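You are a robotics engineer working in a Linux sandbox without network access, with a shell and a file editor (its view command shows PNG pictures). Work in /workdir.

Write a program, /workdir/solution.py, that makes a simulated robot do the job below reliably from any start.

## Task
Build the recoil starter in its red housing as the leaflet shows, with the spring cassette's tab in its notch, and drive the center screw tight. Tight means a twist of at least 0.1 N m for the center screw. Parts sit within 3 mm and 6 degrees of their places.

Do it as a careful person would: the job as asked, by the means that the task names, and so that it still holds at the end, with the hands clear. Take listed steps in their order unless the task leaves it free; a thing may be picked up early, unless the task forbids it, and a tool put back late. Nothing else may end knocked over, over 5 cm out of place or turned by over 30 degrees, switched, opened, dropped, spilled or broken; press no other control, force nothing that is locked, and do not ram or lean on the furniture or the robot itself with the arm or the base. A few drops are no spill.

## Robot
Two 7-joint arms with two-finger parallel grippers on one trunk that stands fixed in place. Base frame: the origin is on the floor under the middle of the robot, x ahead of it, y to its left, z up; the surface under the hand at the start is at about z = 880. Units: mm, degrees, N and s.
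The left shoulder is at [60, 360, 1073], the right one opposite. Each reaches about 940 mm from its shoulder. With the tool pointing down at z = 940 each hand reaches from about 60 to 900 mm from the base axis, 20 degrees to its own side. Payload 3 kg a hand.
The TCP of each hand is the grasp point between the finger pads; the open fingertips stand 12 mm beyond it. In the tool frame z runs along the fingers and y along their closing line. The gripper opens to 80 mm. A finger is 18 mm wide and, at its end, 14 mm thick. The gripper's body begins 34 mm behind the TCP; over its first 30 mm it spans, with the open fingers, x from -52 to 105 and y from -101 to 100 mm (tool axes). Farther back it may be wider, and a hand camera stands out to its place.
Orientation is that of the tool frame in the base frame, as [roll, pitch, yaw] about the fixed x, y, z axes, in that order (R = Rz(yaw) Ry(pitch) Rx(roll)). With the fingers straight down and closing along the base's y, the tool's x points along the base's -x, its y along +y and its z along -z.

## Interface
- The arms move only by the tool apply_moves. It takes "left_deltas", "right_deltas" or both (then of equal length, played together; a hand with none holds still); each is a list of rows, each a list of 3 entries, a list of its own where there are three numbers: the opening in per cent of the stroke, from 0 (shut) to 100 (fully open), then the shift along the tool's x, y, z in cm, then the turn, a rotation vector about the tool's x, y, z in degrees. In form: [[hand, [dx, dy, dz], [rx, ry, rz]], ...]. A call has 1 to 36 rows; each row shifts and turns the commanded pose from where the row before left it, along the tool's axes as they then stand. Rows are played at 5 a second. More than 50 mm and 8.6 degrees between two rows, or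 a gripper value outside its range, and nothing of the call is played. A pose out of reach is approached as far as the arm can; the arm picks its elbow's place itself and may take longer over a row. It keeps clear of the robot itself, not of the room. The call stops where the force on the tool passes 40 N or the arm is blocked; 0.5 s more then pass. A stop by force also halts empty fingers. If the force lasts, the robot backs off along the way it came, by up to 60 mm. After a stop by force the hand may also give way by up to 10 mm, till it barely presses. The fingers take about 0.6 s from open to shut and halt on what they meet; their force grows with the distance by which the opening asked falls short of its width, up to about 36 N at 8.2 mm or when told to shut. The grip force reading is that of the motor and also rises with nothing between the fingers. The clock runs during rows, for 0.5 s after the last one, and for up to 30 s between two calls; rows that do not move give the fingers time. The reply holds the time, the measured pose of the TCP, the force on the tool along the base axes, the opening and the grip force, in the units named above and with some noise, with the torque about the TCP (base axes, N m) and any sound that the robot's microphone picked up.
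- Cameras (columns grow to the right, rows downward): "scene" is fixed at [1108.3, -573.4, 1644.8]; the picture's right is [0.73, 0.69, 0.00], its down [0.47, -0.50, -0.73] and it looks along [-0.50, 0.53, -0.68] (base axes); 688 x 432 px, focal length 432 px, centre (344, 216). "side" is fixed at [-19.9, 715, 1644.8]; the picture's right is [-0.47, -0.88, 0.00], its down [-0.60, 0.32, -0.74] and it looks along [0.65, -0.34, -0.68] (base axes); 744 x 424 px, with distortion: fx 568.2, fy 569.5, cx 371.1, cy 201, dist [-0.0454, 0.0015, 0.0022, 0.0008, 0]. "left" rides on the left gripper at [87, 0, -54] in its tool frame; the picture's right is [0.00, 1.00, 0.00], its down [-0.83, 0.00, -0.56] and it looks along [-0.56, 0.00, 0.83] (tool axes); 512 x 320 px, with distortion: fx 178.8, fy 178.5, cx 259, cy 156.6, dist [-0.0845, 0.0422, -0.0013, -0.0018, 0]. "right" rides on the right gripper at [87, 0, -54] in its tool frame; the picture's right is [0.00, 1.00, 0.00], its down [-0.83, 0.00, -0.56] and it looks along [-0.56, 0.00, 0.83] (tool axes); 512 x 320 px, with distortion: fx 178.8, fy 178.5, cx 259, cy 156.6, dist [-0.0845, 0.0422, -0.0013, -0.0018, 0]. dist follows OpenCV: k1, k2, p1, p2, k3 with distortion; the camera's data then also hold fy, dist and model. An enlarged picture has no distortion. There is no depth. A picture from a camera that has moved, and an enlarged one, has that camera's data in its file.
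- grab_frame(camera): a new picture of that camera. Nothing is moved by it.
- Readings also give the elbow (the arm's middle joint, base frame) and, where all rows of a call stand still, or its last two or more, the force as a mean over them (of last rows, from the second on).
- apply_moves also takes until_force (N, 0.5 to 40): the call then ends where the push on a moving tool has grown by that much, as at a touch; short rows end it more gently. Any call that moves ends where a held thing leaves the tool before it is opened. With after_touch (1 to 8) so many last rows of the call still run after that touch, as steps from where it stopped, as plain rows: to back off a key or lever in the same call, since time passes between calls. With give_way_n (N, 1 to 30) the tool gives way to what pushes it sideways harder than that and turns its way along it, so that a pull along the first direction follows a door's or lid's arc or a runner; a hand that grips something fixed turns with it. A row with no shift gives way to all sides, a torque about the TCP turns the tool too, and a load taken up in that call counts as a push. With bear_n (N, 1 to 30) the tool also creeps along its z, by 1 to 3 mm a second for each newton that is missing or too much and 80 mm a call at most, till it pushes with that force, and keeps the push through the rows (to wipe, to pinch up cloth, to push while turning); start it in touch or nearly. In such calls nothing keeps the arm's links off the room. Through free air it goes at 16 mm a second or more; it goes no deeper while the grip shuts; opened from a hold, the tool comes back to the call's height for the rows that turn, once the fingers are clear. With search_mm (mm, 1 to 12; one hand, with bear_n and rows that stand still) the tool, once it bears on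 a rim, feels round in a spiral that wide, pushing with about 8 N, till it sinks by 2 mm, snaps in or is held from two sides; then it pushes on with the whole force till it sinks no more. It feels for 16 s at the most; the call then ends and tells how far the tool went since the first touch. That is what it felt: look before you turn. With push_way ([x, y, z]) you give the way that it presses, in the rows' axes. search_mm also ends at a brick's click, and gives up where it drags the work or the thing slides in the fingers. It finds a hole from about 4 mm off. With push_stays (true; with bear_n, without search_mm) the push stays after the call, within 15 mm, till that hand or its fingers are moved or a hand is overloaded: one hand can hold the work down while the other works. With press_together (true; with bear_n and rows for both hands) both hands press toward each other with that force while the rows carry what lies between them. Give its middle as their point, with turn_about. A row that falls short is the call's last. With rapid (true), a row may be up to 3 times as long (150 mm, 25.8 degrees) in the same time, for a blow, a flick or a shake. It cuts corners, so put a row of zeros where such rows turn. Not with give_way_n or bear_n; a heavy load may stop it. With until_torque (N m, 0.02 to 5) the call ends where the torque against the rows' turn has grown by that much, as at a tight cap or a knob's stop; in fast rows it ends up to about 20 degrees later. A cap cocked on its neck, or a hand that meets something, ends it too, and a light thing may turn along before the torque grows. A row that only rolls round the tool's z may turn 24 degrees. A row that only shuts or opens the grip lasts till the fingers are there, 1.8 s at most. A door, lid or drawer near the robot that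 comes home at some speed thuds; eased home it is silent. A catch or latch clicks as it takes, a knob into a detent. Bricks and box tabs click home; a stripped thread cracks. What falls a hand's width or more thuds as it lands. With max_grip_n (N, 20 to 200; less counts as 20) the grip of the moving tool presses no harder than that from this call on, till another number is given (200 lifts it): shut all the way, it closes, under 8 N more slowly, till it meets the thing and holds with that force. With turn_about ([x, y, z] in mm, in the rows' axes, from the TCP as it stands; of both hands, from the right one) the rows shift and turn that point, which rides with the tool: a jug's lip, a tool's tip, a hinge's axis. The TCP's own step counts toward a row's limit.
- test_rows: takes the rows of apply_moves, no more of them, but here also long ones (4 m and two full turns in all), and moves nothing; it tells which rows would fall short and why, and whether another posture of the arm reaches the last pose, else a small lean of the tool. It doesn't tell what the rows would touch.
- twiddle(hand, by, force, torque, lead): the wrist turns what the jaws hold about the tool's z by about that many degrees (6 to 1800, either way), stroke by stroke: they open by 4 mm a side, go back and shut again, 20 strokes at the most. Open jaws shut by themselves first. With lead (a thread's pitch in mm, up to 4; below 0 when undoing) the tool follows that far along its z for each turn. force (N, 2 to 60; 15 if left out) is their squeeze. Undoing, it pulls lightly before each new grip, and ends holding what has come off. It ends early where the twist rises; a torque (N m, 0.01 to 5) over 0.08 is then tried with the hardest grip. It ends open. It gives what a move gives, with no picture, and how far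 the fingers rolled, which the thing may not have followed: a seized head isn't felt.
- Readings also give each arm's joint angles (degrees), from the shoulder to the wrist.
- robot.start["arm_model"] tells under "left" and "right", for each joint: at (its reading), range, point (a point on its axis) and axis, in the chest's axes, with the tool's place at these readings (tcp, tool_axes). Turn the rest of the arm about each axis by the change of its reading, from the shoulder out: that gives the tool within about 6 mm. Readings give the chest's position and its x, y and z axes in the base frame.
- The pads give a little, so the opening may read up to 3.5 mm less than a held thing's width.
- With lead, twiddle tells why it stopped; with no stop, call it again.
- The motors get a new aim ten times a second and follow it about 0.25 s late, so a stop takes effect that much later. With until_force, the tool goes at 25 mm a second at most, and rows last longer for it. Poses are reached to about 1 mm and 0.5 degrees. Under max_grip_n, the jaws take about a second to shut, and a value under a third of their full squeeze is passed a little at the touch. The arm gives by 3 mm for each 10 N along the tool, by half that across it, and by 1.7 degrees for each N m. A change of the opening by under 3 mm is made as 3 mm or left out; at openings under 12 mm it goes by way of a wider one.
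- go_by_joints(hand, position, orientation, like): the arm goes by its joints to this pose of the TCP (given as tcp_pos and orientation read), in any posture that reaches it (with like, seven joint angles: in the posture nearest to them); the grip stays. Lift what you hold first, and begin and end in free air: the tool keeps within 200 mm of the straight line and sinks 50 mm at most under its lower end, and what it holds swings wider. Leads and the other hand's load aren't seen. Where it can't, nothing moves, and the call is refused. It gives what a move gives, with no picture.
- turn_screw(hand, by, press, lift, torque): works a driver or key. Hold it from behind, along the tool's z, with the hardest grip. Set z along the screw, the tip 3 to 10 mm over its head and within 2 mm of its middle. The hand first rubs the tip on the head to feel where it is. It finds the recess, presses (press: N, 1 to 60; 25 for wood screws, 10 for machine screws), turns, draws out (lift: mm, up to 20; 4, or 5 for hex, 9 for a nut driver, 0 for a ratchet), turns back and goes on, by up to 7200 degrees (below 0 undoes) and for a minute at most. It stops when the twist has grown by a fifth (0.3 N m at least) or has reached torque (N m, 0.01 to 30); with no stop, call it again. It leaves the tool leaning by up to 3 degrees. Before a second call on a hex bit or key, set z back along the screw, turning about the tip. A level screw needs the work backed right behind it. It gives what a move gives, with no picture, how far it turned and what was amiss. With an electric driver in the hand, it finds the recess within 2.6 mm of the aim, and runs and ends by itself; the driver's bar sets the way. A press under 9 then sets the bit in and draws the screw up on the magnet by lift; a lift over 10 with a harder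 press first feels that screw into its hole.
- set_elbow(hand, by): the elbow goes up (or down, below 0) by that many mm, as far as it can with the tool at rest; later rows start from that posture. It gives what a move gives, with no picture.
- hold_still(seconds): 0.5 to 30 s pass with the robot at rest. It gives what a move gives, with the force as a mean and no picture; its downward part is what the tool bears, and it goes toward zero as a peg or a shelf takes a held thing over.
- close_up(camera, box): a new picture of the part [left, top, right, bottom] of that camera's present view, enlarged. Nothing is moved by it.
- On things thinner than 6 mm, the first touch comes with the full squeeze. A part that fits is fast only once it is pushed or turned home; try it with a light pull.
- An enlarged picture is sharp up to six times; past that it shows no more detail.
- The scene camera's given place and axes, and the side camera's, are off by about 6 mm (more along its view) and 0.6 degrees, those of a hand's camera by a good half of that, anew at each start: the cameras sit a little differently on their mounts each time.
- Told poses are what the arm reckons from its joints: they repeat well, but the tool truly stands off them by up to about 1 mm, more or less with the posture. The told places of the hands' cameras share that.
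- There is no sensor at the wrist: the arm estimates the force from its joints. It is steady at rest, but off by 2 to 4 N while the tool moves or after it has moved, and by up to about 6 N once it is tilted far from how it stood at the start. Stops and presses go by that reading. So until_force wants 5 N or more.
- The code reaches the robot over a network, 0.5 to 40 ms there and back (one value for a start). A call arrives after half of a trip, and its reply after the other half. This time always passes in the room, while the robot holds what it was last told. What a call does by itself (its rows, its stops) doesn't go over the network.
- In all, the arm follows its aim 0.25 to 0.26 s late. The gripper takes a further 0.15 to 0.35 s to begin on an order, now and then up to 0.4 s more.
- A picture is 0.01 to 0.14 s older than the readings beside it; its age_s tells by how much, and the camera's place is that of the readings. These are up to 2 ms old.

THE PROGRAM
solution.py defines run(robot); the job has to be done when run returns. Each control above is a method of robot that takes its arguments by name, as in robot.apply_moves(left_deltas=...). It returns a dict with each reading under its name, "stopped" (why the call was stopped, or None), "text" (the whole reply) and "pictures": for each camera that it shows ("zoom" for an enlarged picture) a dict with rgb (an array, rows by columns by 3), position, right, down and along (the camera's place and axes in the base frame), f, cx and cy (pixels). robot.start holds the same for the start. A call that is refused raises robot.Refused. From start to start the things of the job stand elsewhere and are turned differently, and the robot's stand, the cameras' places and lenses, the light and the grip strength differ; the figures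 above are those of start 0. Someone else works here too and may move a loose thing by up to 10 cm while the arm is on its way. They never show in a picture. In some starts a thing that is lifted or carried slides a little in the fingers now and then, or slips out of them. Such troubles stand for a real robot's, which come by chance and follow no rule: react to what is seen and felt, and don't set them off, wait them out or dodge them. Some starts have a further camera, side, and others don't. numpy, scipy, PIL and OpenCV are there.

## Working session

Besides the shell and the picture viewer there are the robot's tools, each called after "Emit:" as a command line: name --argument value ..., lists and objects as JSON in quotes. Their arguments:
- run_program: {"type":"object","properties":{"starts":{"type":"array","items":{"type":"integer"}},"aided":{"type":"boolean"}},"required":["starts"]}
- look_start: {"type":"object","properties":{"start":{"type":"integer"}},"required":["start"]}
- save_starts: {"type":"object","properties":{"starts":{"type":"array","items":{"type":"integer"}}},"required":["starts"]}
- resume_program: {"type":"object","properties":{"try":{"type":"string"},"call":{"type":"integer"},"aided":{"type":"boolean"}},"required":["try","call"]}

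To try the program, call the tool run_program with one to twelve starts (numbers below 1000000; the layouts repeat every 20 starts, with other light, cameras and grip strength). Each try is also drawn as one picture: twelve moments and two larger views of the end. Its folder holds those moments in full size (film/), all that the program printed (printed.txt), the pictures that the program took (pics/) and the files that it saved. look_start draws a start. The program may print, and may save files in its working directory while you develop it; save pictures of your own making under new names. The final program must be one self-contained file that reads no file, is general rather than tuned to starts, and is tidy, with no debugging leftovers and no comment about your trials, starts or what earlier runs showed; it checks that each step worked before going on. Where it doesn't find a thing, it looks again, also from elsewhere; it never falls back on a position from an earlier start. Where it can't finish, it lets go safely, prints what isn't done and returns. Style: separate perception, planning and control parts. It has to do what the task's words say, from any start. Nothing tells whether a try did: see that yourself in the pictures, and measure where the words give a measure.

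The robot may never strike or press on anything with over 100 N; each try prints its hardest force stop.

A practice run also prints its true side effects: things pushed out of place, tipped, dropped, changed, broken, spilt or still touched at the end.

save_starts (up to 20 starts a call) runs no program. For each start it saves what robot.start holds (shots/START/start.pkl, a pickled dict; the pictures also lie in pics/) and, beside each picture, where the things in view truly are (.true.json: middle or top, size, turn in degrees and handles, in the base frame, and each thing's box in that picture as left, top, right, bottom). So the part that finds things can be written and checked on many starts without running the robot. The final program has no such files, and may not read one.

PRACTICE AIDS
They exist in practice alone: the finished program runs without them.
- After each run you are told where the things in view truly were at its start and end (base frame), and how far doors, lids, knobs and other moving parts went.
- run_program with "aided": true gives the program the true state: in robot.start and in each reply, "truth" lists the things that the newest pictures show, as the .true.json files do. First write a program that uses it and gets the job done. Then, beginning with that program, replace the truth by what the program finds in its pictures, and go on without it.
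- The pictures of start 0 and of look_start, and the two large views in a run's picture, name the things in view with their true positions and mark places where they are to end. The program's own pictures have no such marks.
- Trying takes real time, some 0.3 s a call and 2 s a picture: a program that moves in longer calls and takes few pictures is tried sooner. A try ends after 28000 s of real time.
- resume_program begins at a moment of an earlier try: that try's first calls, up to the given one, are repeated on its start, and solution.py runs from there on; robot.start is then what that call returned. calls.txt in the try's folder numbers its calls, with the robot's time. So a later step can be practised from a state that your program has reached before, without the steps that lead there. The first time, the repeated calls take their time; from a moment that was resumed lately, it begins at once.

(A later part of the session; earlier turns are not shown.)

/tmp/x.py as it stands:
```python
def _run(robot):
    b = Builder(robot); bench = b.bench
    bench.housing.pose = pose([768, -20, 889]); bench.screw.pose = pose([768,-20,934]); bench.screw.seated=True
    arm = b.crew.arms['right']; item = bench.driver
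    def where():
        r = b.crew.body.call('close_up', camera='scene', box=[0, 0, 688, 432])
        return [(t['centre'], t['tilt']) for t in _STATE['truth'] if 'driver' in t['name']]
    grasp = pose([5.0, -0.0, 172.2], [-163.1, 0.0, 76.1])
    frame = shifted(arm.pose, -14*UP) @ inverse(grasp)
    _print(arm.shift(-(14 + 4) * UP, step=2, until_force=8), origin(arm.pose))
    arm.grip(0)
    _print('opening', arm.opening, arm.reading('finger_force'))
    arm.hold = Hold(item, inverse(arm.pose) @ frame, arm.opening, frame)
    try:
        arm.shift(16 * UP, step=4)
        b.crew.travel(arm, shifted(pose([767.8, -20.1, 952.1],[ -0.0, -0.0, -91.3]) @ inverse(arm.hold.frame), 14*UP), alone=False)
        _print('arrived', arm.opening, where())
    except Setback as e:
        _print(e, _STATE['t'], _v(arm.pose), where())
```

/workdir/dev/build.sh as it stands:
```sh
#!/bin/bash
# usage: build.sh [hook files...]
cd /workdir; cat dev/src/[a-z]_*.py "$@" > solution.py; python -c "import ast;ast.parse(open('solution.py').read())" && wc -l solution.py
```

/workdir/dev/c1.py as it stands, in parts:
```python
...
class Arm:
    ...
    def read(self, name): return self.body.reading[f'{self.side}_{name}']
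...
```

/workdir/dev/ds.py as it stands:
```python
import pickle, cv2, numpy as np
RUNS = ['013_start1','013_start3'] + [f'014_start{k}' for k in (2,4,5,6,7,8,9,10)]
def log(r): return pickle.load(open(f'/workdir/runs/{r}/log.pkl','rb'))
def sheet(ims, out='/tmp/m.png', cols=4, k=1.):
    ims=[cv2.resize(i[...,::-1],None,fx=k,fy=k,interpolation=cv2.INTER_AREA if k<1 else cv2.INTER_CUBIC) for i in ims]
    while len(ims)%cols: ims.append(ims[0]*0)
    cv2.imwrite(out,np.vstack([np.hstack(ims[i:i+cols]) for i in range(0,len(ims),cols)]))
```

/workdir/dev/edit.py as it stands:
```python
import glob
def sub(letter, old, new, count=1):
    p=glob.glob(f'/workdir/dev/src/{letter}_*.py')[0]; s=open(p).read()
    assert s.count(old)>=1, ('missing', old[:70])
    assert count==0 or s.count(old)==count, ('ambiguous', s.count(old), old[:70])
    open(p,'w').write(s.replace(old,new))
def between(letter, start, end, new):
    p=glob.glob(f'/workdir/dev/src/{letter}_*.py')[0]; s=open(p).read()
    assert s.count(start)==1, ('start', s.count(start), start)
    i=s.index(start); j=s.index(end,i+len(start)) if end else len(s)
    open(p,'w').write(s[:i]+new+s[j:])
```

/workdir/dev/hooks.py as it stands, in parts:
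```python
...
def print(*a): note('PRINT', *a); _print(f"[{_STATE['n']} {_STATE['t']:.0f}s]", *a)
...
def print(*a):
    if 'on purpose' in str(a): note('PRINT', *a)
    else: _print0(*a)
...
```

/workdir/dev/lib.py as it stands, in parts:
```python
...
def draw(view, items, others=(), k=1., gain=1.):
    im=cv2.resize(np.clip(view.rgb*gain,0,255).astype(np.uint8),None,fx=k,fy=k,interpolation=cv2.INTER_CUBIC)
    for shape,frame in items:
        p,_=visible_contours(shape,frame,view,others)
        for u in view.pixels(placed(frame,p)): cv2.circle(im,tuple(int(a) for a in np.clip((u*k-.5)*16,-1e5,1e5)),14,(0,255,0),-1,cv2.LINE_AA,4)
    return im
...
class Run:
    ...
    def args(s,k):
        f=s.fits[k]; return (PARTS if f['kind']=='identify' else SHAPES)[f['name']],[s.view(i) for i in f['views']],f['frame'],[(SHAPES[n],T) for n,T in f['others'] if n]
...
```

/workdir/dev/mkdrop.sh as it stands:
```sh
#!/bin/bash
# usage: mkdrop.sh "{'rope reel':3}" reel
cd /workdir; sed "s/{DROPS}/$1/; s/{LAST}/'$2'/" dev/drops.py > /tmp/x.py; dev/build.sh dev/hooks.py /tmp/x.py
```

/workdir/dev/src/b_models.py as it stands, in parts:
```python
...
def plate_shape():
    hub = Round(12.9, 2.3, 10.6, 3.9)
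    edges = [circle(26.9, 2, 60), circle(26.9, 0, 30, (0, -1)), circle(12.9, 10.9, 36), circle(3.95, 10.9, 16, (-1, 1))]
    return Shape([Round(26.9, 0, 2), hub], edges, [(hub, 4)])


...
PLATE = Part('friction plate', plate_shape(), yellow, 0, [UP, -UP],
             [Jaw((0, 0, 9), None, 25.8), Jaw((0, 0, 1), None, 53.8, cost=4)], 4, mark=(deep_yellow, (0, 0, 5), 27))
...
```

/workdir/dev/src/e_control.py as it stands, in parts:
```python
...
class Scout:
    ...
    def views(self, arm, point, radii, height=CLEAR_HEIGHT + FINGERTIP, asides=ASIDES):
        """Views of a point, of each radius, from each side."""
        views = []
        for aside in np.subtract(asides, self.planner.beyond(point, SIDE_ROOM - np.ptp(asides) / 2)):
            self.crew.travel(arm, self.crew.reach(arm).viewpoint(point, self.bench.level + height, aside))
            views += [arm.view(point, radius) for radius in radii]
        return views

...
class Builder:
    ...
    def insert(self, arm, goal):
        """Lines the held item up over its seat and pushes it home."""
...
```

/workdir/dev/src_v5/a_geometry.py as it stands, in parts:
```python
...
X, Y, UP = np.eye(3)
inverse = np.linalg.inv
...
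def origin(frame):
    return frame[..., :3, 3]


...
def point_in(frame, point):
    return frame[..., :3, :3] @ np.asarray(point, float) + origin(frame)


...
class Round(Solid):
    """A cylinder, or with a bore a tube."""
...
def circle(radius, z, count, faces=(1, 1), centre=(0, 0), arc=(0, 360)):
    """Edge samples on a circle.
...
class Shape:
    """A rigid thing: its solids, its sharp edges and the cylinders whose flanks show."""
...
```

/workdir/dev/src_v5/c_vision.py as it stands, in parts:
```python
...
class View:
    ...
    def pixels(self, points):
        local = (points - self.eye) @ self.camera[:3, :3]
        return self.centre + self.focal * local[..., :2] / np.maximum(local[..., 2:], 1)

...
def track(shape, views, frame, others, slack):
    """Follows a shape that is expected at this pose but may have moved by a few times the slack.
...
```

View /tmp/m.png

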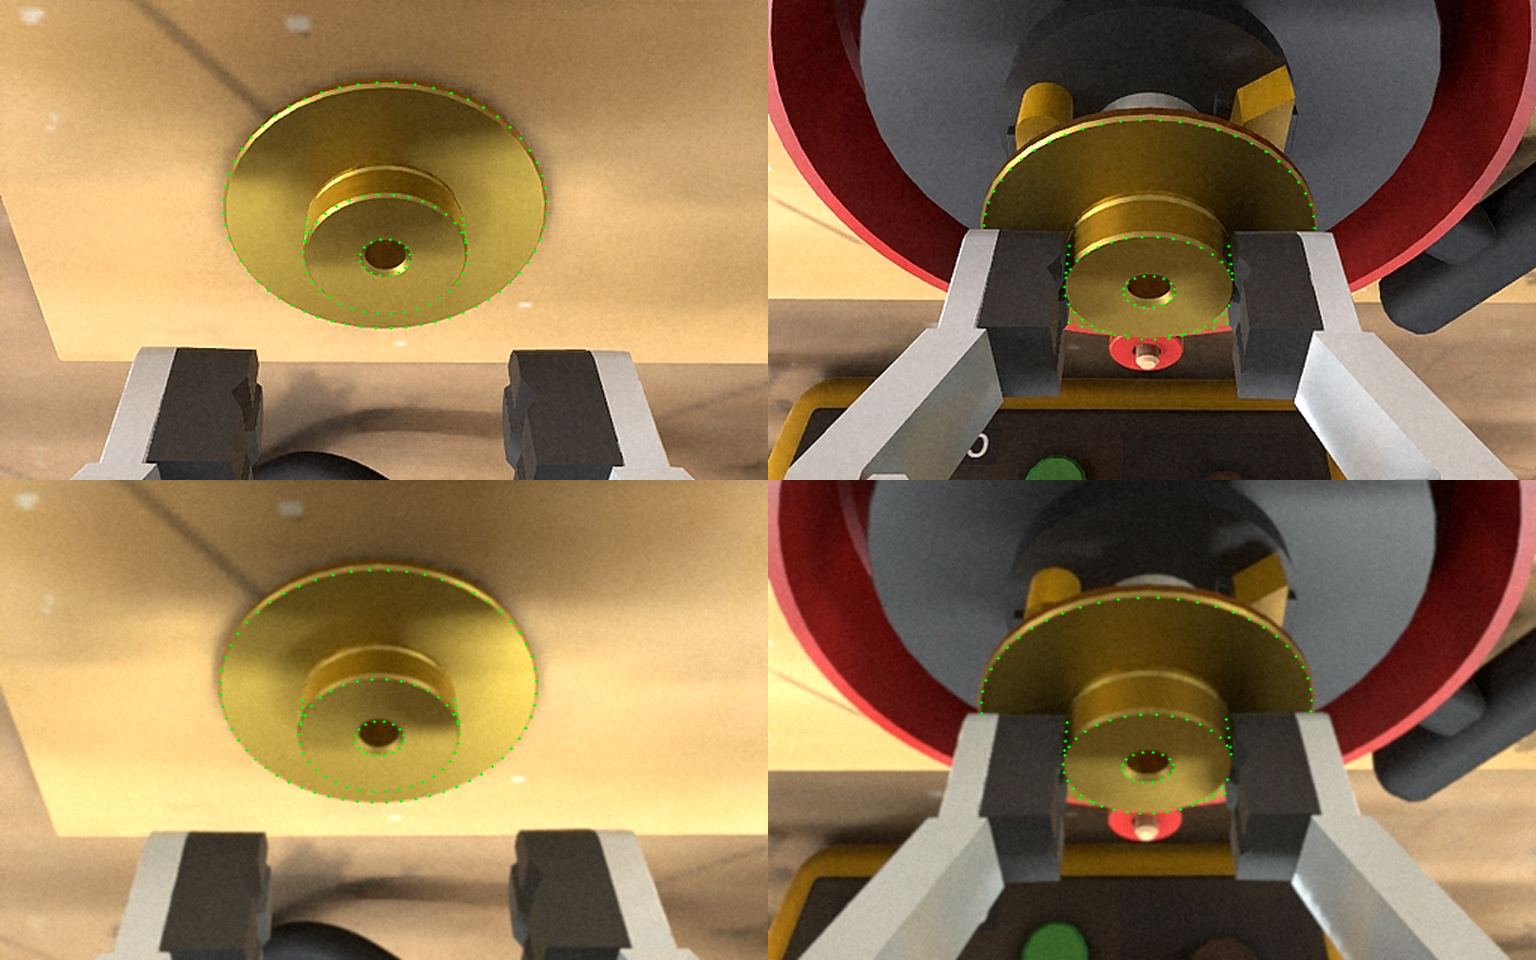

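```bash
cd /workdir; sed -n 200,260p dev/src/c_vision.py; grep -n "def circle" -A22 dev/src/a_geometry.py; grep -n "class Shape" -A62 dev/src/a_geometry.py
```

```text
                                   slopes.T @ (trust * misses) - away / slack ** 2)
            frame = frame @ pose(step[:3] + pivot, step[3:]) @ pose(-np.asarray(pivot))
    return Fit(frame, np.sum(weights * (np.abs(misses) < 1.2)) / max(len(misses), 25))


def calibrate(pictures, openings, told_mount):
    """A hand camera's true pose on the tool and its white, from pictures of the fingers."""
    sights = [(finger_shape(opening), View(picture, told_mount)) for picture, opening in zip(pictures, openings)]
    frames = pose(lattice(*[np.arange(-12, 13)] * 3)) @ FINGER_AXES
    frame = frames[np.argmax(sum(likeness(shape, frames, view, 1, stride=2) for shape, view in sights))]
    found = fit(sights, frame, [5, 5, 5, 0.35, 0.35, 0.35], [], (1, 0.6, 0.4, 0.3, 0.3),
                point_in(inverse(frame), origin(told_mount)))
    view, backs = sights[-1][1], lattice(np.array([-1, 1]) * (openings[-1] / 2 + 11.8), range(-3, 8), (8.7,))
    white = np.median(view.lookup(view.rgb, view.pixels(placed(found.pose, backs))), 0) + 8
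    return FINGER_AXES @ inverse(found.pose) @ told_mount, white, found.support


def patches(part, view, level):
    """The pixels about which the part's colour gathers at the part's size, strongest first."""
    colour, _, radius = part.mark
    size = radius * view.scale(view.on_level(view.size / 2, level))
    mass = view.patch_map(colour, size)
    rows, columns = np.nonzero((mass > 0.05) & (mass >= cv2.dilate(mass, np.ones((int(size * 0.8) * 2 + 1,) * 2))))
    order = np.argsort(-mass[rows, columns])
    return np.column_stack([columns, rows])[order] + 0.5


def postures(part, tidy):
    """The ways the part may lie: the shape that shows, many poses with its mark at the origin, and how loose the tilt is.

    A tidy part is level on its first rest.  Else it is on any of them, or leans from there, or has tumbled any way.
    """
    random, centred, ways = np.random.default_rng(2), pose(-np.asarray(part.mark[1])), []
    for rest in part.rests:
        frame = pose(turn=swing(unit(rest), UP)) @ centred
        alike = part.period == 0 and abs(rest[2]) == 1
        ways.append((part.at_rest(frame), frame[None] if alike else spun(np.arange(0, 360, 5)) @ frame, 0))
        leans = pose(turn=random.normal(size=(300, 3)) * [18, 18, 0])
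        ways.append((part.at_rest(frame), leans @ spun(random.uniform(0, 360, 300)) @ frame, 8))
    tumbles = pose(turn=Rotation.from_quat(random.normal(size=(1500, 4))).as_rotvec(degrees=True))
    return ways[:1] if tidy else [*ways, (part.shape, tumbles @ centred, 12)]


def unlikeliness(part, frame, tilt):
    """A thing is taken to lean, and even more to be upside down, only on clear evidence."""
    return (0.1 if part.shape.radius < 20 else 0.05) * (tilt > 0) + 0.25 * (tilt_of(frame) > 135)


def clashes(part, frame, others):
    """Whether the part in this pose would be inside one of the other things."""
    return np.mean(gaps(placed(frame, part.at_rest(frame).core), others) < 0) > 0.3


def oddness(part, frame, things):
    """Grows where the part in this pose would lie inside the things, or where they would not bear it."""
    if not things:
        return 0.0
    hull = placed(frame, part.shape.hull)
    bearing = hull[gaps(hull, things) < 5] - placed(frame, part.shape.core).mean(0)
    overhang = -np.max(bearing @ heading(np.arange(0, 360, 30)).T, 0, initial=-30).min()
    overlap = -gaps(placed(frame, part.at_rest(frame).hull), things).min()
190:def circle(radius, z, count, faces=(1, 1), centre=(0, 0), arc=(0, 360)):
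191-    """Edge samples on a circle.
192-
193-    A sample is its point, its tangent and the normals of the two faces that
194-    meet there.  The faces are given as: outward (1), inward (-1) or no wall
195-    (0), and upward (1) or downward (-1).
196-    """
197-    outward = heading(arc[0] + (np.arange(count) + 0.5) / count * (arc[1] - arc[0]))
198-    points = outward * radius + [*centre, z]
199-    return np.stack([points, np.cross(UP, outward), faces[0] * outward, faces[1] * UP + 0 * outward], 1)
200-
201-
202-def line(start, end, count, first=UP, second=UP):
203-    """Edge samples on a straight edge between faces with these normals."""
204-    start, end = np.array(start, float), np.array(end, float)
205-    points = start + (np.arange(count)[:, None] + 1) / (count + 1) * (end - start)
206-    return np.stack(np.broadcast_arrays(points, unit(end - start), first, second), 1)
207-
208-
209-def outline(prism, z, side, spacing, sides=None):
210-    """Edge samples round a prism's upper (1) or lower (-1) face."""
211-    ends = np.roll(prism.corners, -1, 0)
212-    return np.vstack([line([*prism.corners[k], z], [*ends[k], z],
225:class Shape:
226-    """A rigid thing: its solids, its sharp edges and the cylinders whose flanks show."""
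227-
228-    def __init__(self, solids, edges=(), flanks=()):
229-        self.solids, self.flanks = solids, flanks
230-        self.edges = np.vstack([np.zeros((0, 4, 3)), *edges])
231-        lows = np.min([[*(s.centre - s.reach), s.low] for s in solids], 0)
232-        highs = np.max([[*(s.centre + s.reach), s.high] for s in solids], 0)
233-        cloud = np.random.default_rng(0).uniform(lows, highs, (20000, 3))
234-        depths = self.depth(cloud)
235-        self.core, self.hull = cloud[depths > 0.5][:30], cloud[(depths > -0.3) & (depths < 0.3)][:500]
236-        self.middle = (self.hull.min(0) + self.hull.max(0)) / 2
237-        self.radius = length(self.hull - self.middle).max()
238-
239-    def depth(self, points):
240-        return np.max([solid.depth(points) for solid in self.solids], 0)
241-
242-    def hides(self, points, eye):
243-        return np.any([solid.hides(points, eye) for solid in self.solids], 0)
244-
245-    def contours(self, eyes, stride=1):
246-        """For each eye: points and tangents of all contours, and which of them face it."""
247-        edges = self.edges[::stride]
248-        points, tangents = (np.broadcast_to(edges[:, k], (len(eyes), len(edges), 3)) for k in (0, 1))
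249-        facing = np.maximum(*(eyes @ edges[:, k].T - np.sum(edges[:, 0] * edges[:, k], 1) for k in (2, 3))) > 1
250-        pieces = [(points, tangents, facing)]
251-        for solid, count in self.flanks:
252-            away = eyes[:, :2] - solid.centre
253-            spread = np.degrees(np.arccos(np.minimum(solid.radius / length(away), 1)))
254-            heights = np.linspace(solid.low, solid.high, max(1, count // stride) + 2)[1:-1, None] * UP
255-            for sign in (-1, 1):
256-                flank = (heading(azimuth(away) + sign * spread) * solid.radius + [*solid.centre, 0])[:, None] + heights
257-                pieces.append((flank, UP + 0 * flank, (spread[:, None] + 0 * flank[..., 0]) > 60))
258-        return tuple(np.concatenate(piece, 1) for piece in zip(*pieces))
259-
260-
261-def lowest(shape, frame):
262-    return placed(frame, shape.hull)[..., 2].min(-1)
263-
264-
265-def gaps(points, things, floor=-np.inf):
266-    """How far each point stays from the things and from the floor; 10 at most."""
267-    flat = points.reshape(-1, 3)
268-    result = np.minimum(flat[:, 2] - floor, 10)
269-    spread = length(flat - flat[0]).max()
270-    for shape, frame in things:
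271-        back = inverse(frame)
272-        solids = [solid for solid in shape.solids if solid.depth(point_in(back, flat[0])) > -spread - 10]
273-        local = placed(back, flat) if solids else None
274-        for solid in solids:
275-            near = np.nonzero((local[:, 2] < solid.high + 10) & (local[:, 2] > solid.low - 10))[0]
276-            result[near] = np.minimum(result[near], -solid.depth(local[near]))
277-    return result.reshape(points.shape[:-1])
```

```bash
cd /workdir; cat > /tmp/t.py <<'E'
exec(open('/workdir/dev/lib.py').read())
r=Run('040_start35'); ims=[]
for k in (48,49):
    what,V,_,O=r.args(k); im=np.clip(V[0].rgb*1.3,0,255).astype(np.uint8)
    ims.append(cv2.resize(im[40:240,130:390],None,fx=3,fy=3,interpolation=cv2.INTER_CUBIC))
sheet(ims,cols=2)
E
OMP_NUM_THREADS=1 python3 /tmp/t.py
```

```text
(no output)
```

View /tmp/m.png

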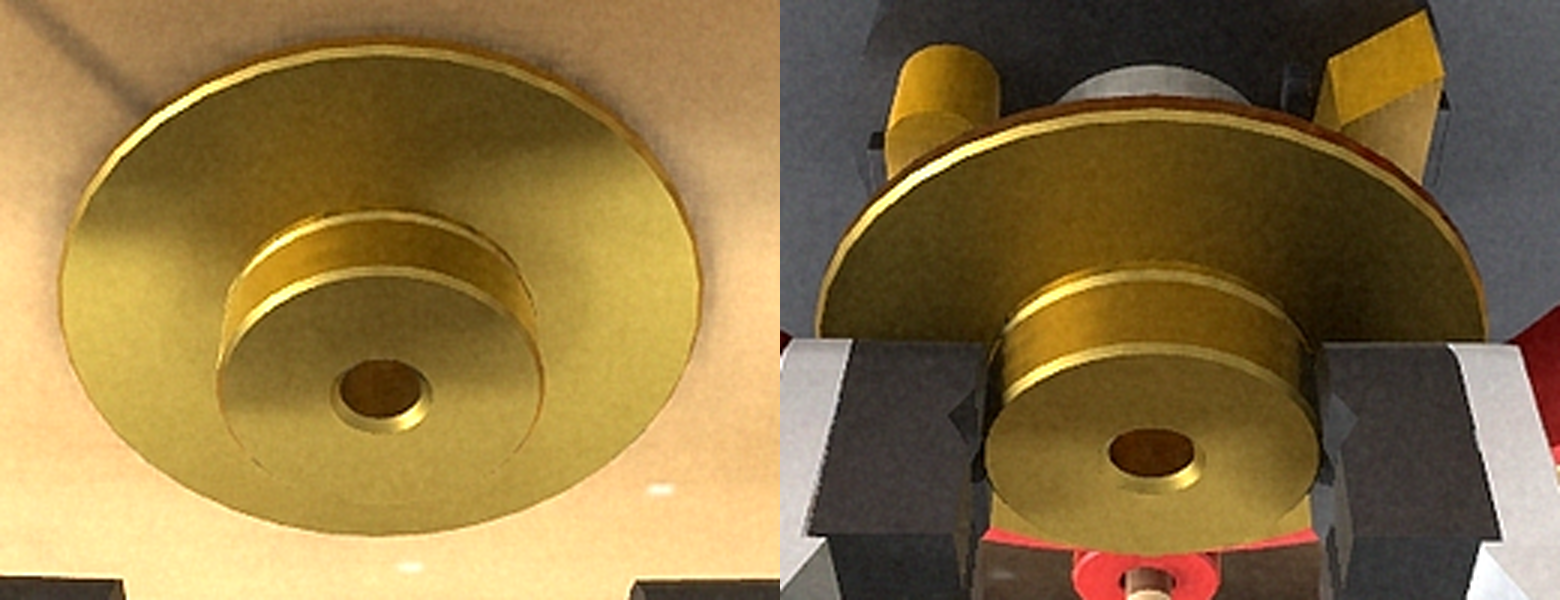

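```bash
cd /workdir; cat > /tmp/t.py <<'E'
exec(open('/workdir/dev/lib.py').read())
data=[]
for name in ['040_start19','040_start30','040_start33','040_start34','040_start35','040_start36','033_start28','033_start29','033_start31','033_start32']:
    r=Run(name)
    ks=[k for k,f in enumerate(r.fits) if f['name']=='friction plate']
    mh=[k for k in ks if r.fits[k]['caller']=='measure_held'][0]
    co=[k for k in ks if r.fits[k]['caller']=='close_on' and k<mh][-1]
    ex=[k for k in ks if r.fits[k]['caller']=='examine' and k<co][-1]
    data.append((name,[(r.fits[k],*r.args(k)[1:]) for k in (ex,co,mh)]))
    del r
def shape(R,T,H,Z,c,foot=True,bottom=0.3):
    hub=Round(H-.1,T,Z-c,3.9)
    e=[circle(R-c,T,48,(0,1)),circle(R,T-c,40,(1,0)),circle(R,bottom,40,(1,-1)),circle(H-c,Z,32,(0,1)),circle(H,Z-c,24,(1,0)),circle(3.95,Z,16,(-1,1))]
    return Shape([Round(R-c,0,T-.1),hub],e,[(hub,4)])
def ev(S,verbose=False):
    out=[]
    for name,((fe,Ve,Te,Oe),(fc,Vc,Tc,Oc),(fm,Vm,Tm,Om)) in data:
        e=track(S,Ve,fe['pose'],Oe,(2,2,2,0)); c=track(S,Vc,e.pose,Oc,*fc['args'])
        prior=Tm@inverse(fc['pose'])@c.pose; m=track(S,Vm,prior,Om,*fm['args'])
        out.append(np.r_[origin(e.pose)[2],origin(c.pose)-origin(e.pose),origin(m.pose)-origin(prior),e.support,c.support,m.support])
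        if verbose: print(name,out[-1])
    out=np.array(out); print('mean',out.mean(0),'sd',out.std(0)[1:7])
if __name__=='__main__':
    ev(PLATE.shape)
    for T in (2,2.5,3):
      for c in (.5,.7):
        print(T,c,end=' '); ev(shape(27,T,13,11,c))
E
cp /tmp/t.py /tmp/plate.py; OMP_NUM_THREADS=1 python3 /tmp/t.py
```

```text
mean [888.76   0.11   0.19  -0.07   1.32   0.06  -0.92   0.79   0.83   0.85] sd [0.58 0.32 0.58 0.65 0.38 0.42]
2 0.5 mean [888.95   0.32   0.09  -0.16   0.35   0.    -0.53   0.74   0.84   0.87] sd [0.22 0.29 0.27 0.2  0.34 0.63]
2 0.7 mean [889.     0.13   0.06   0.06   0.24   0.04  -0.51   0.71   0.81   0.84] sd [0.14 0.28 0.29 0.17 0.35 0.52]
2.5 0.5 mean [888.65   0.1    0.06   0.04   0.14   0.05  -0.2    0.75   0.86   0.87] sd [0.2  0.28 0.24 0.14 0.37 0.51]
2.5 0.7 mean [888.83  -0.07   0.02   0.16   0.03   0.02  -0.26   0.72   0.86   0.88] sd [0.13 0.28 0.2  0.13 0.36 0.6 ]
3 0.5 mean [888.46  -0.14   0.03   0.21   0.2    0.03  -0.09   0.72   0.85   0.81] sd [0.15 0.29 0.37 0.37 0.36 0.68]
3 0.7 mean [888.67  -0.31  -0.     0.29  -0.13   0.02   0.03   0.69   0.81   0.82] sd [0.15 0.27 0.18 0.2  0.34 0.56]
```

```bash
cd /workdir; cat > /tmp/ed.py <<'E'
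import sys; sys.path.insert(0,'/workdir/dev')
from edit import *
between('b',"def plate_shape():","def screw_shape","""def plate_shape():
    hub = Round(12.9, 2.5, 10.4, 3.9)
    edges = [circle(26.4, 2.5, 48, (0, 1)), circle(27, 1.9, 40, (1, 0)), circle(27, 0.3, 40, (1, -1)),
             circle(12.4, 11, 32, (0, 1)), circle(13, 10.4, 24, (1, 0)), circle(3.95, 11, 16, (-1, 1))]
    return Shape([Round(26.8, 0, 2), hub], edges, [(hub, 4)])


""")
E
python3 /tmp/ed.py; sed -n '/^def plate_shape/,/^def driver/p' dev/src/b_models.py; cat > /tmp/t.py <<'E'
exec(open('/tmp/plate.py').read().replace("__name__=='__main__'","False"))
ev(PLATE.shape,True)
import collections
D=collections.defaultdict(list)
for name in sorted(glob.glob('runs/040_*')+glob.glob('runs/033_*')):
    r=Run(name[5:]); last=None
    for f in r.fits:
        if f['caller']=='close_on':
            T=r.views[f['views'][0]]['tool']; D[f['name'].strip('*')+' close'].append(np.r_[T[:3,:3].T@(origin(f['pose'])-origin(f['frame'])),f['support']]); last=f
        if f['caller']=='measure_held' and last:
            T=r.views[f['views'][0]]['tool']; D[f['name']+' held'].append(np.r_[T[:3,:3].T@(origin(f['pose'])-origin(f['frame'])),f['support']]); last=None
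for k,v in sorted(D.items()): print(k,len(v),np.median(v,0),np.std(v,0))
E
OMP_NUM_THREADS=1 python3 /tmp/t.py
```

```text
def plate_shape():
    hub = Round(12.9, 2.5, 10.4, 3.9)
    edges = [circle(26.4, 2.5, 48, (0, 1)), circle(27, 1.9, 40, (1, 0)), circle(27, 0.3, 40, (1, -1)),
             circle(12.4, 11, 32, (0, 1)), circle(13, 10.4, 24, (1, 0)), circle(3.95, 11, 16, (-1, 1))]
    return Shape([Round(26.8, 0, 2), hub], edges, [(hub, 4)])


def screw_shape(with_shank):
    """The origin is at the tip."""
    head, shank = Round(5.38, 13.7, 17.3), Round(3, 0, 13.7)
    edges = [circle(4.39, 17.8, 24), circle(5.38, 13.7, 24, (1, -1))]
    if with_shank:
        return Shape([head, shank], edges + [circle(3, 0.4, 14, (1, -1))], [(head, 4), (shank, 10)])
    return Shape([head], edges, [(head, 4)])


def driver_shape():
040_start19 [888.24   0.09  -0.01  -0.13   0.01   0.5    0.49   0.8    0.88   0.91]
040_start30 [888.95  -0.05   0.24   0.39  -0.08   0.    -0.08   0.84   0.89   0.88]
040_start33 [888.73  -0.27  -0.2   -0.12   0.03   0.39  -1.82   0.69   0.83   0.85]
040_start34 [889.08   0.14  -0.26  -0.24   0.13   0.45  -0.2    0.71   0.87   0.85]
040_start35 [888.8   -0.17   0.3    0.21   0.11  -0.07  -0.23   0.77   0.9    0.89]
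040_start36 [888.17  -0.07  -0.47   0.18  -0.03  -0.47  -0.5    0.74   0.82   0.81]
033_start28 [888.77  -0.07   0.04   0.35   0.34  -0.24   0.04   0.77   0.87   0.9 ]
033_start29 [888.76   0.27   0.28  -0.04   0.09  -0.12  -0.42   0.67   0.86   0.89]
033_start31 [888.93  -0.05  -0.04   0.09   0.08  -0.49   0.1    0.68   0.84   0.9 ]
033_start32 [888.83   0.27   0.48   0.49  -0.11   0.32   0.15   0.71   0.86   0.89]
mean [888.73   0.01   0.04   0.12   0.06   0.03  -0.25   0.74   0.86   0.88] sd [0.17 0.28 0.23 0.12 0.35 0.59]
center screw close 12 [-0.14 -0.    0.09  0.85] [0.21 0.38 0.27 0.05]
center screw held 11 [-1.27  0.06  0.53  0.88] [0.67 0.4  0.53 0.04]
friction collar close 12 [-0.2   0.03  0.03  0.86] [0.31 0.22 0.36 0.02]
friction collar held 12 [ 0.    0.28 -0.33  0.87] [0.76 0.78 0.48 0.05]
friction plate close 15 [ 0.18 -0.01  0.05  0.82] [0.54 0.32 0.68 0.04]
friction plate held 12 [-1.87  0.09  1.14  0.87] [0.74 0.36 0.39 0.05]
pawl close 28 [-0.31 -0.44  0.23  0.98] [0.71 0.77 0.34 0.02]
pawl held 24 [ 0.24 -0.36 -0.44  0.94] [0.87 0.71 0.49 0.03]
rope reel close 12 [-0.02  0.21 -0.25  0.93] [0.3  0.37 0.31 0.01]
rope reel held 12 [0.09 0.19 0.14 0.88] [0.45 0.3  1.46 0.03]
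screwdriver close 23 [-0.08 -0.51  0.24  0.92] [0.64 0.54 0.68 0.05]
spring cassette close 17 [ 0.18  0.03 -0.09  0.8 ] [0.55 0.25 0.57 0.05]
spring cassette held 12 [ 0.33  0.12 -0.11  0.86] [0.72 0.26 0.42 0.04]
```

```bash
cd /workdir; cat > /tmp/t.py <<'E'
exec(open('/workdir/dev/lib.py').read())
ims=[]
for name in ('040_start35','033_start32','040_start36'):
    r=Run(name)
    for caller in ('close_on','measure_held'):
        k=[k for k,f in enumerate(r.fits) if f['name'].startswith('center screw') and f['caller']==caller][0]
        f=r.fits[k]; what,V,_,O=r.args(k); K=4
        im=draw(V[0],[(what,f['pose'])],O,k=K,gain=1.2); u=(V[0].pixels(point_in(f['pose'],11*UP))*K).astype(int)
        ims.append(im[max(u[1]-220,0):u[1]+220,u[0]-220:u[0]+220]); print(name,caller,origin(f['pose'])-origin(f['frame']))
sheet(ims[::2]+ims[1::2],cols=3)
E
OMP_NUM_THREADS=1 python3 /tmp/t.py
```

```text
040_start35 close_on [-0.15  0.26 -0.28]
040_start35 measure_held [ 2.52 -0.23 -0.41]
033_start32 close_on [-0.26  0.34  0.01]
033_start32 measure_held [ 2.66 -0.08 -0.69]
040_start36 close_on [ 0.2  -1.08 -0.61]
040_start36 measure_held [ 0.98  0.24 -0.04]
```

View /tmp/m.png

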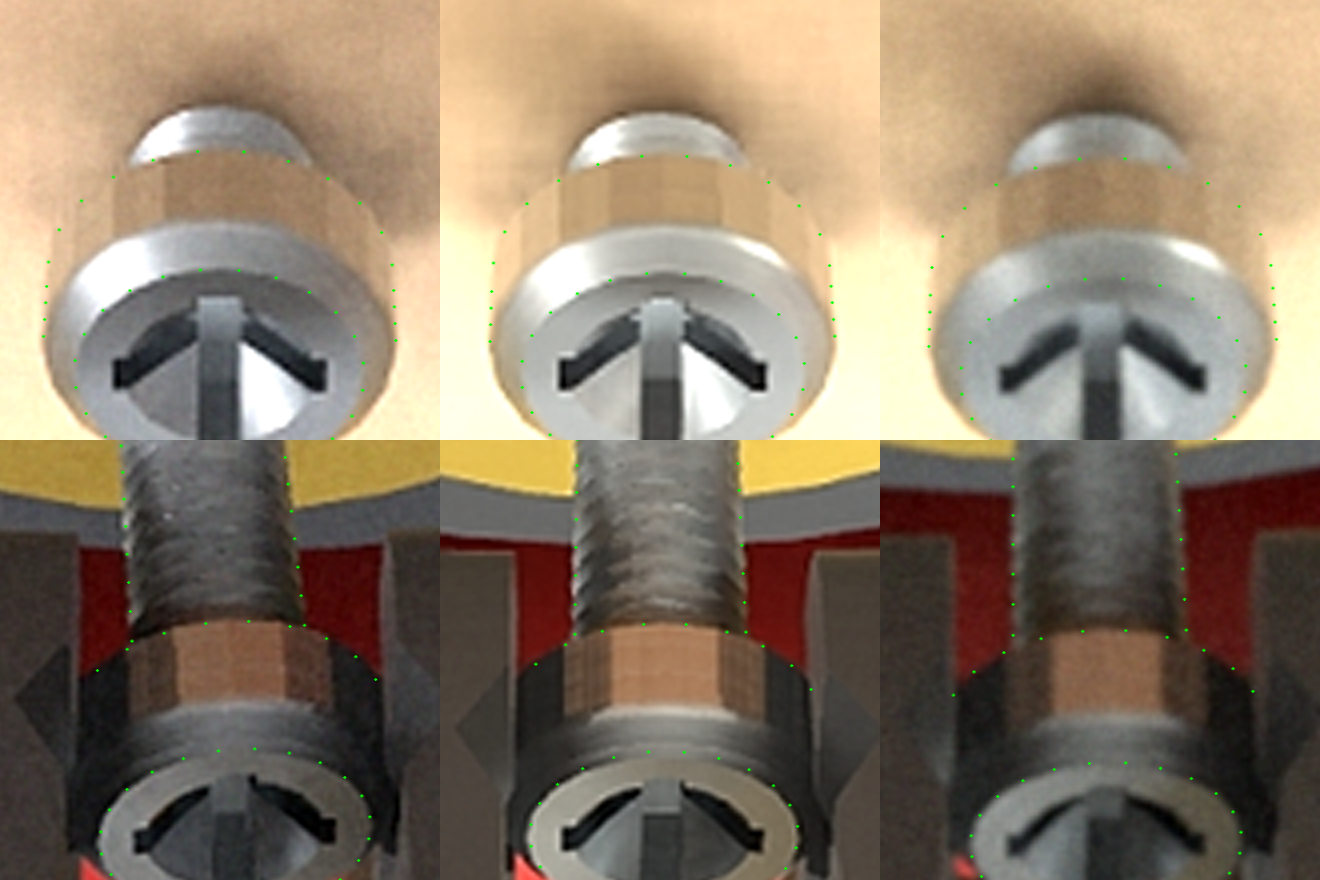

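```bash
cd /workdir; cat > /tmp/t.py <<'E'
exec(open('/workdir/dev/lib.py').read())
data=[]
for name in sorted(glob.glob('runs/040_*')+glob.glob('runs/033_start[23][1289]')):
    r=Run(name[5:])
    ks=[k for k,f in enumerate(r.fits) if f['name'].startswith('center screw')]
    mh=[k for k in ks if r.fits[k]['caller']=='measure_held']
    if not mh: continue
    mh=mh[0]; co=[k for k in ks if r.fits[k]['caller']=='close_on' and k<mh][-1]
    data.append((name,[(r.fits[k],*r.args(k)[1:]) for k in (co,mh)])); del r
def shape(full,rs=3,tip=(3,.4),sh=None):
    head, shank = Round(5.38, 13.7, 17.3 if sh is None else sh), Round(rs, 0, 13.7)
    edges = [circle(4.39, 17.8, 24), circle(5.38, 13.7, 24, (1, -1))]+([circle(5.38,sh,24,(1,0))] if sh else [])
    solids=[head]+([Round(4.39,sh,17.7)] if sh else [])
    if full: return Shape(solids+[shank], edges + [circle(*tip, 14, (1, -1))], [(head, 4), (shank, 10)])
    return Shape(solids, edges, [(head, 4)])
def ev(**k):
    out=[]; A,B=shape(False,**k),shape(True,**k)
    for name,((fc,Vc,Tc,Oc),(fm,Vm,Tm,Om)) in data:
        c=track(A,Vc,Tc,Oc,*fc['args'])
        prior=Tm@inverse(fc['pose'])@c.pose; m=track(B,Vm,prior,Om,*fm['args'])
        out.append(np.r_[origin(c.pose)-origin(Tc),origin(m.pose)-origin(prior),c.support,m.support])
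    out=np.array(out); print(k,'mean',out.mean(0),'sd',out.std(0)[:6])
ev()
for rs in (2.9,2.85): 
    for tip in ((rs,.4),(rs,.7),(2.5,0.1)): ev(rs=rs,tip=tip)
for sh in (16.4,16.6,16.8): ev(rs=2.9,tip=(2.9,.4),sh=sh)
E
OMP_NUM_THREADS=1 python3 /tmp/t.py
```

```text
{} mean [ 0.09 -0.03 -0.14  1.39 -0.05 -0.63  0.87  0.87] sd [0.21 0.41 0.24 0.67 0.41 0.53]
{'rs': 2.9, 'tip': (2.9, 0.4)} mean [ 0.09 -0.03 -0.14  0.93 -0.02 -0.44  0.87  0.83] sd [0.21 0.41 0.24 0.59 0.41 0.58]
{'rs': 2.9, 'tip': (2.9, 0.7)} mean [ 0.09 -0.03 -0.14  0.73 -0.03 -0.36  0.87  0.85] sd [0.21 0.41 0.24 0.57 0.41 0.54]
{'rs': 2.9, 'tip': (2.5, 0.1)} mean [ 0.09 -0.03 -0.14  0.05 -0.03 -0.08  0.87  0.87] sd [0.21 0.41 0.24 0.5  0.4  0.43]
{'rs': 2.85, 'tip': (2.85, 0.4)} mean [ 0.09 -0.03 -0.14  0.65 -0.01 -0.31  0.87  0.82] sd [0.21 0.41 0.24 0.42 0.42 0.47]
{'rs': 2.85, 'tip': (2.85, 0.7)} mean [ 0.09 -0.03 -0.14  0.75 -0.03 -0.37  0.87  0.85] sd [0.21 0.41 0.24 0.53 0.4  0.55]
{'rs': 2.85, 'tip': (2.5, 0.1)} mean [ 0.09 -0.03 -0.14  0.18 -0.02 -0.14  0.87  0.87] sd [0.21 0.41 0.24 0.56 0.4  0.56]
{'rs': 2.9, 'tip': (2.9, 0.4), 'sh': 16.4} mean [ 0.15 -0.03 -0.19  0.87 -0.02 -0.45  0.77  0.8 ] sd [0.2  0.41 0.25 0.55 0.42 0.68]
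{'rs': 2.9, 'tip': (2.9, 0.4), 'sh': 16.6} mean [ 0.11 -0.03 -0.15  0.92 -0.03 -0.44  0.85  0.83] sd [0.21 0.41 0.25 0.57 0.42 0.61]
{'rs': 2.9, 'tip': (2.9, 0.4), 'sh': 16.8} mean [ 0.05 -0.04 -0.11  1.04 -0.02 -0.46  0.86  0.82] sd [0.21 0.41 0.25 0.65 0.41 0.56]
```

```bash
cd /workdir; cat > /tmp/ed.py <<'E'
import sys; sys.path.insert(0,'/workdir/dev')
from edit import *
sub('b',"Round(3, 0, 13.7)","Round(2.9, 0, 13.7)")
sub('b',"circle(3, 0.4, 14, (1, -1))","circle(2.5, 0.1, 14, (1, -1))")
E
python3 /tmp/ed.py; dev/mkdrop.sh "{'spring cassette':1,'rope reel':1,'friction collar':2,'pawl':4,'friction plate':2,'center screw':2,'screwdriver':2}" back
```

```text
2202 solution.py
```

Emit:
run_program --starts '[108,109,110,111]' --aided true

```text
start 108: the program ran to its end; ended at 505 s after 327 calls; force stops 0; side effects: none; picture: runs/041_start108/film.png
truly, at the start (base frame, mm): spring cassette middle [785.0, 268.0, 894.0], turned -35.0 degrees; rope reel middle [768.0, 162.0, 902.0], turned -70.0 degrees; starter pawl middle [772.0, -172.0, 902.0], turned -90.0 degrees; starter pawl middle [772.0, -220.0, 902.0], turned -90.0 degrees; friction collar middle [838.0, -210.0, 894.0], turned -90.0 degrees; friction plate middle [840.0, -300.0, 894.0], turned -90.0 degrees; cross screwdriver middle [694.0, -248.0, 904.0], turned -90.0 degrees; starter housing middle [777.0, -1.0, 915.0], turned -90.0 degrees; starter job board middle [768.0, -20.0, 903.0], turned -90.0 degrees
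truly, at the end (base frame, mm): spring cassette middle [764.0, -20.0, 899.0], turned -90.0 degrees; rope reel middle [768.0, -19.0, 917.0], turned -91.0 degrees; starter pawl middle [772.0, -172.0, 902.0], turned -90.0 degrees; starter pawl middle [772.0, -220.0, 902.0], turned -90.0 degrees; friction collar middle [824.0, -49.0, 905.0], turned -125.0 degrees; friction plate middle [840.0, -300.0, 894.0], turned -90.0 degrees; cross screwdriver middle [694.0, -248.0, 904.0], turned -90.0 degrees; starter leaflet middle [646.0, 645.0, 1013.0], turned -71.0 degrees; maple block middle [770.0, -590.0, 915.0], turned 100.0 degrees; starter job board middle [768.0, -20.0, 903.0], turned -90.0 degrees; starter housing middle [777.0, -1.0, 915.0], turned -90.0 degrees
truly, parts that move: measuring drawer slides from 0 (shut) to 352 (open) mm: 0 at the start, 0 to 0 on the way, 0 at the end; spanners drawer slides from 0 (shut) to 352 (open) mm: 0 at the start, 0 to 0 on the way, 0 at the end; tire inflator pressure dial turns from 0 (shut) to 120 (open) degrees: 0 at the start, 0 to 0 on the way, 0 at the end; tire inflator start button slides from 0 (shut) to 4 (open) mm: -0 at the start, -0 to -0 on the way, -0 at the end; locks drawer slides from 0 (shut) to 352 (open) mm: 0 at the start, 0 to 0 on the way, 0 at the end; bronze bushing slides from 0 (shut) to 17 (open) mm: 0 at the start, 0 to 0 on the way, 0 at the end
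[326 491s] STOPPED the friction collar cannot be taken as it lies

start 109: the program ran to its end; ended at 2114 s after 1324 calls; force stops 0; side effects: none; picture: runs/041_start109/film.png
truly, at the start (base frame, mm): spring cassette middle [785.0, 268.0, 894.0], turned -35.0 degrees; rope reel middle [768.0, 162.0, 902.0], turned -70.0 degrees; starter pawl middle [772.0, -172.0, 902.0], turned -90.0 degrees; starter pawl middle [772.0, -220.0, 902.0], turned -90.0 degrees; friction collar middle [838.0, -210.0, 894.0], turned -90.0 degrees; friction plate middle [840.0, -300.0, 894.0], turned -90.0 degrees; center screw middle [768.0, -270.0, 902.0], turned -90.0 degrees; cross screwdriver middle [694.0, -248.0, 904.0], turned -90.0 degrees; starter housing middle [777.0, -1.0, 915.0], turned -90.0 degrees; starter job board middle [768.0, -20.0, 903.0], turned -90.0 degrees; tire inflator air chuck middle [990.0, -130.0, 1022.0], turned -90.0 degrees
truly, at the end (base frame, mm): spring cassette middle [763.0, -21.0, 899.0], turned -90.0 degrees; rope reel middle [767.0, -20.0, 917.0], turned -91.0 degrees; starter pawl middle [769.0, -39.0, 927.0], turned -86.0 degrees; starter pawl middle [765.0, -1.0, 927.0], turned 89.0 degrees; friction collar middle [767.0, -20.0, 932.0], turned -58.0 degrees; friction plate middle [768.0, -20.0, 943.0], turned -56.0 degrees; center screw middle [768.0, -20.0, 943.0], turned 134.0 degrees; starter leaflet middle [636.0, 615.0, 1013.0], turned -55.0 degrees; cross screwdriver middle [544.0, -1.0, 888.0], turned -94.0 degrees; maple block middle [770.0, -590.0, 915.0], turned 100.0 degrees; starter job board middle [768.0, -20.0, 903.0], turned -90.0 degrees; starter housing middle [776.0, -1.0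, 915.0], turned -90.0 degrees
truly, parts that move: measuring drawer slides from 0 (shut) to 352 (open) mm: 0 at the start, 0 to 0 on the way, 0 at the end; spanners drawer slides from 0 (shut) to 352 (open) mm: 0 at the start, 0 to 0 on the way, 0 at the end; tire inflator pressure dial turns from 0 (shut) to 120 (open) degrees: 0 at the start, 0 to 0 on the way, 0 at the end; tire inflator start button slides from 0 (shut) to 4 (open) mm: -0 at the start, -0 to -0 on the way, -0 at the end; locks drawer slides from 0 (shut) to 352 (open) mm: 0 at the start, 0 to 0 on the way, 0 at the end; bronze bushing slides from 0 (shut) to 17 (open) mm: 0 at the start, 0 to 0 on the way, 0 at the end
[378 546s] Trying again: the fingers did not get a hold on the pawl.
[394 566s] Trying again: the fingers did not get a hold on the pawl.
[406 582s] Trying again: the fingers did not get a hold on the pawl.
[736 1092s] Trying again: the friction plate is no longer where it was.
[861 1290s] Trying again: the center screw slipped out of the fingers.
[1059 1716s] Trying again: the right hand was stopped on its way.
[1072 1738s] Trying again: the right hand was stopped on its way.
[1083 1752s] Trying again: the right hand was stopped on its way.
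[1096 1774s] Trying again: the right hand was stopped on its way.
[1107 1787s] Trying again: the right hand was stopped on its way.
[1120 1810s] Trying again: the right hand was stopped on its way.
[1131 1824s] Trying again: the right hand was stopped on its way.
[1142 1838s] Trying again: the right hand was stopped on its way.
[1155 1860s] Trying again: the right hand was stopped on its way.
[1166 1874s] Trying again: the right hand was stopped on its way.
[1179 1896s] Trying again: the right hand was stopped on its way.
[1190 1909s] Trying again: the right hand was stopped on its way.
[1203 1931s] Trying again: the right hand was stopped on its way.
[1214 1945s] Trying again: the right hand was stopped on its way.
[1225 1959s] Trying again: the right hand was stopped on its way.
[1238 1982s] Trying again: the right hand was stopped on its way.
[1249 1996s] Trying again: the right hand was stopped on its way.
[1262 2018s] Trying again: the right hand was stopped on its way.
[1273 2032s] Trying again: the right hand was stopped on its way.
[1286 2054s] Trying again: the right hand was stopped on its way.
[1297 2067s] Trying again: the right hand was stopped on its way.
[1310 2089s] Trying again: the right hand was stopped on its way.
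[1323 2111s] Trying again: the right hand was stopped on its way.
[1323 2111s] STOPPED too many attempts went wrong

start 110: the program ran to its end; ended at 1551 s after 847 calls; force stops 0; side effects: none; picture: runs/041_start110/film.png
truly, at the start (base frame, mm): spring cassette middle [785.0, 268.0, 894.0], turned -35.0 degrees; rope reel middle [768.0, 162.0, 902.0], turned -70.0 degrees; starter pawl middle [772.0, -172.0, 902.0], turned -90.0 degrees; starter pawl middle [772.0, -220.0, 902.0], turned -90.0 degrees; friction collar middle [838.0, -210.0, 894.0], turned -90.0 degrees; friction plate middle [840.0, -300.0, 894.0], turned -90.0 degrees; center screw middle [768.0, -270.0, 902.0], turned -90.0 degrees; cross screwdriver middle [694.0, -248.0, 904.0], turned -90.0 degrees; maple block middle [770.0, -590.0, 915.0], turned 100.0 degrees; starter job board middle [768.0, -20.0, 903.0], turned -90.0 degrees; starter housing middle [777.0, -1.0, 915.0], turned -90.0 degrees
truly, at the end (base frame, mm): spring cassette middle [763.0, -19.0, 899.0], turned -90.0 degrees; rope reel middle [768.0, -20.0, 917.0], turned -90.0 degrees; starter pawl middle [772.0, -172.0, 902.0], turned -90.0 degrees; starter pawl middle [772.0, -220.0, 902.0], turned -90.0 degrees; friction collar middle [809.0, -68.0, 905.0], turned 32.0 degrees; friction plate middle [840.0, -300.0, 894.0], turned -90.0 degrees; center screw middle [768.0, -270.0, 902.0], turned -90.0 degrees; cross screwdriver middle [694.0, -248.0, 904.0], turned -90.0 degrees; starter leaflet middle [673.0, 630.0, 1013.0], turned -63.0 degrees; maple block middle [770.0, -590.0, 915.0], turned 100.0 degrees; starter job board middle [768.0, -20.0, 903.0], turned -90.0 degrees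; starter housing middle [777.0, -1.0, 915.0], turned -90.0 degrees
truly, parts that move: measuring drawer slides from 0 (shut) to 352 (open) mm: 0 at the start, 0 to 0 on the way, 0 at the end; spanners drawer slides from 0 (shut) to 352 (open) mm: 0 at the start, 0 to 0 on the way, 0 at the end; tire inflator pressure dial turns from 0 (shut) to 120 (open) degrees: 0 at the start, 0 to 0 on the way, 0 at the end; tire inflator start button slides from 0 (shut) to 4 (open) mm: -0 at the start, -0 to -0 on the way, -0 at the end; locks drawer slides from 0 (shut) to 352 (open) mm: 0 at the start, 0 to 0 on the way, 0 at the end
[121 174s] Trying again: the spring cassette slipped out of the fingers.
[288 422s] Trying again: the fingers did not get a hold on the friction collar.
[390 618s] Trying again: the friction collar is no longer where it was.
[633 1109s] Trying again: the friction collar is nowhere to be seen.
[722 1279s] Trying again: the fingers did not get a hold on the friction collar.
[846 1538s] STOPPED the friction collar cannot be taken as it lies

start 111: the program ran to its end; ended at 1587 s after 1100 calls; force stops 4, the hardest at 47 N; side effects: none; picture: runs/041_start111/film.png
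truly, at the start (base frame, mm): spring cassette middle [785.0, 268.0, 894.0], turned -35.0 degrees; rope reel middle [768.0, 162.0, 902.0], turned -70.0 degrees; starter pawl middle [772.0, -172.0, 902.0], turned -90.0 degrees; starter pawl middle [772.0, -220.0, 902.0], turned -90.0 degrees; friction collar middle [838.0, -210.0, 894.0], turned -90.0 degrees; friction plate middle [840.0, -300.0, 894.0], turned -90.0 degrees; center screw middle [768.0, -270.0, 902.0], turned -90.0 degrees; cross screwdriver middle [694.0, -248.0, 904.0], turned -90.0 degrees; starter job board middle [768.0, -20.0, 903.0], turned -90.0 degrees; starter housing middle [777.0, -1.0, 915.0], turned -90.0 degrees; tire inflator air chuck middle [990.0, -130.0, 1022.0], turned -90.0 degrees; maple block middle [770.0, -590.0, 915.0], turned 100.0 degrees; tire inflator hose middle [991.0, -254.0, 942.0]; tire inflator start button middle [929.0, -50.0, 928.0], slid to -0.0 (shut 0.0, open 4.0)
truly, at the end (base frame, mm): spring cassette middle [763.0, -19.0, 899.0], turned -90.0 degrees; rope reel middle [768.0, -19.0, 917.0], turned -93.0 degrees; starter pawl middle [766.0, 0.0, 927.0], turned 89.0 degrees; starter pawl middle [769.0, -38.0, 927.0], turned -91.0 degrees; friction collar middle [768.0, -19.0, 932.0], turned 113.0 degrees; friction plate middle [767.0, -19.0, 943.0], turned -91.0 degrees; center screw middle [768.0, -19.0, 949.0], turned 179.0 degrees; cross screwdriver middle [694.0, -248.0, 904.0], turned -90.0 degrees; starter leaflet middle [706.0, 621.0, 1013.0], turned -73.0 degrees; maple block middle [770.0, -590.0, 915.0], turned 100.0 degrees; starter job board middle [768.0, -20.0, 903.0], turned -90.0 degrees; starter housing middle [776.0, 0.0, 915.0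], turned -90.0 degrees
truly, parts that move: tire inflator start button slides from 0 (shut) to 4 (open) mm: -0 at the start, -0 to -0 on the way, -0 at the end; measuring drawer slides from 0 (shut) to 352 (open) mm: 0 at the start, 0 to 0 on the way, 0 at the end; spanners drawer slides from 0 (shut) to 352 (open) mm: 0 at the start, 0 to 0 on the way, 0 at the end; tire inflator pressure dial turns from 0 (shut) to 120 (open) degrees: 0 at the start, 0 to 0 on the way, 0 at the end; locks drawer slides from 0 (shut) to 352 (open) mm: 0 at the start, 0 to 0 on the way, 0 at the end
[122 171s] Trying again: the fingers did not get a hold on the spring cassette.
[143 206s] Trying again: the spring cassette slipped out of the fingers.
[702 1034s] Trying again: the friction plate slipped out of the fingers.
[945 1440s] Trying again: the right hand was stopped on its way.
[952 1448s] Trying again: the right hand was stopped on its way.
[959 1454s] Trying again: the right hand was stopped on its way.
[966 1460s] Trying again: the right hand was stopped on its way.
[973 1466s] Trying again: the right hand was stopped on its way.
[980 1472s] Trying again: the right hand was stopped on its way.
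[987 1478s] Trying again: the right hand was stopped on its way.
[994 1484s] Trying again: the right hand was stopped on its way.
[1001 1491s] Trying again: the right hand was stopped on its way.
[1008 1498s] Trying again: the right hand was stopped on its way.
[1015 1505s] Trying again: the right hand was stopped on its way.
[1022 1512s] Trying again: the right hand was stopped on its way.
[1029 1518s] Trying again: the right hand was stopped on its way.
[1036 1524s] Trying again: the right hand was stopped on its way.
[1043 1531s] Trying again: the right hand was stopped on its way.
[1050 1538s] Trying again: the right hand was stopped on its way.
[1057 1545s] Trying again: the right hand was stopped on its way.
[1064 1551s] Trying again: the right hand was stopped on its way.
[1071 1558s] Trying again: the right hand was stopped on its way.
[1078 1565s] Trying again: the right hand was stopped on its way.
[1085 1571s] Trying again: the right hand was stopped on its way.
[1092 1578s] Trying again: the right hand was stopped on its way.
[1099 1584s] Trying again: the right hand was stopped on its way.
[1099 1584s] STOPPED too many attempts went wrong
```

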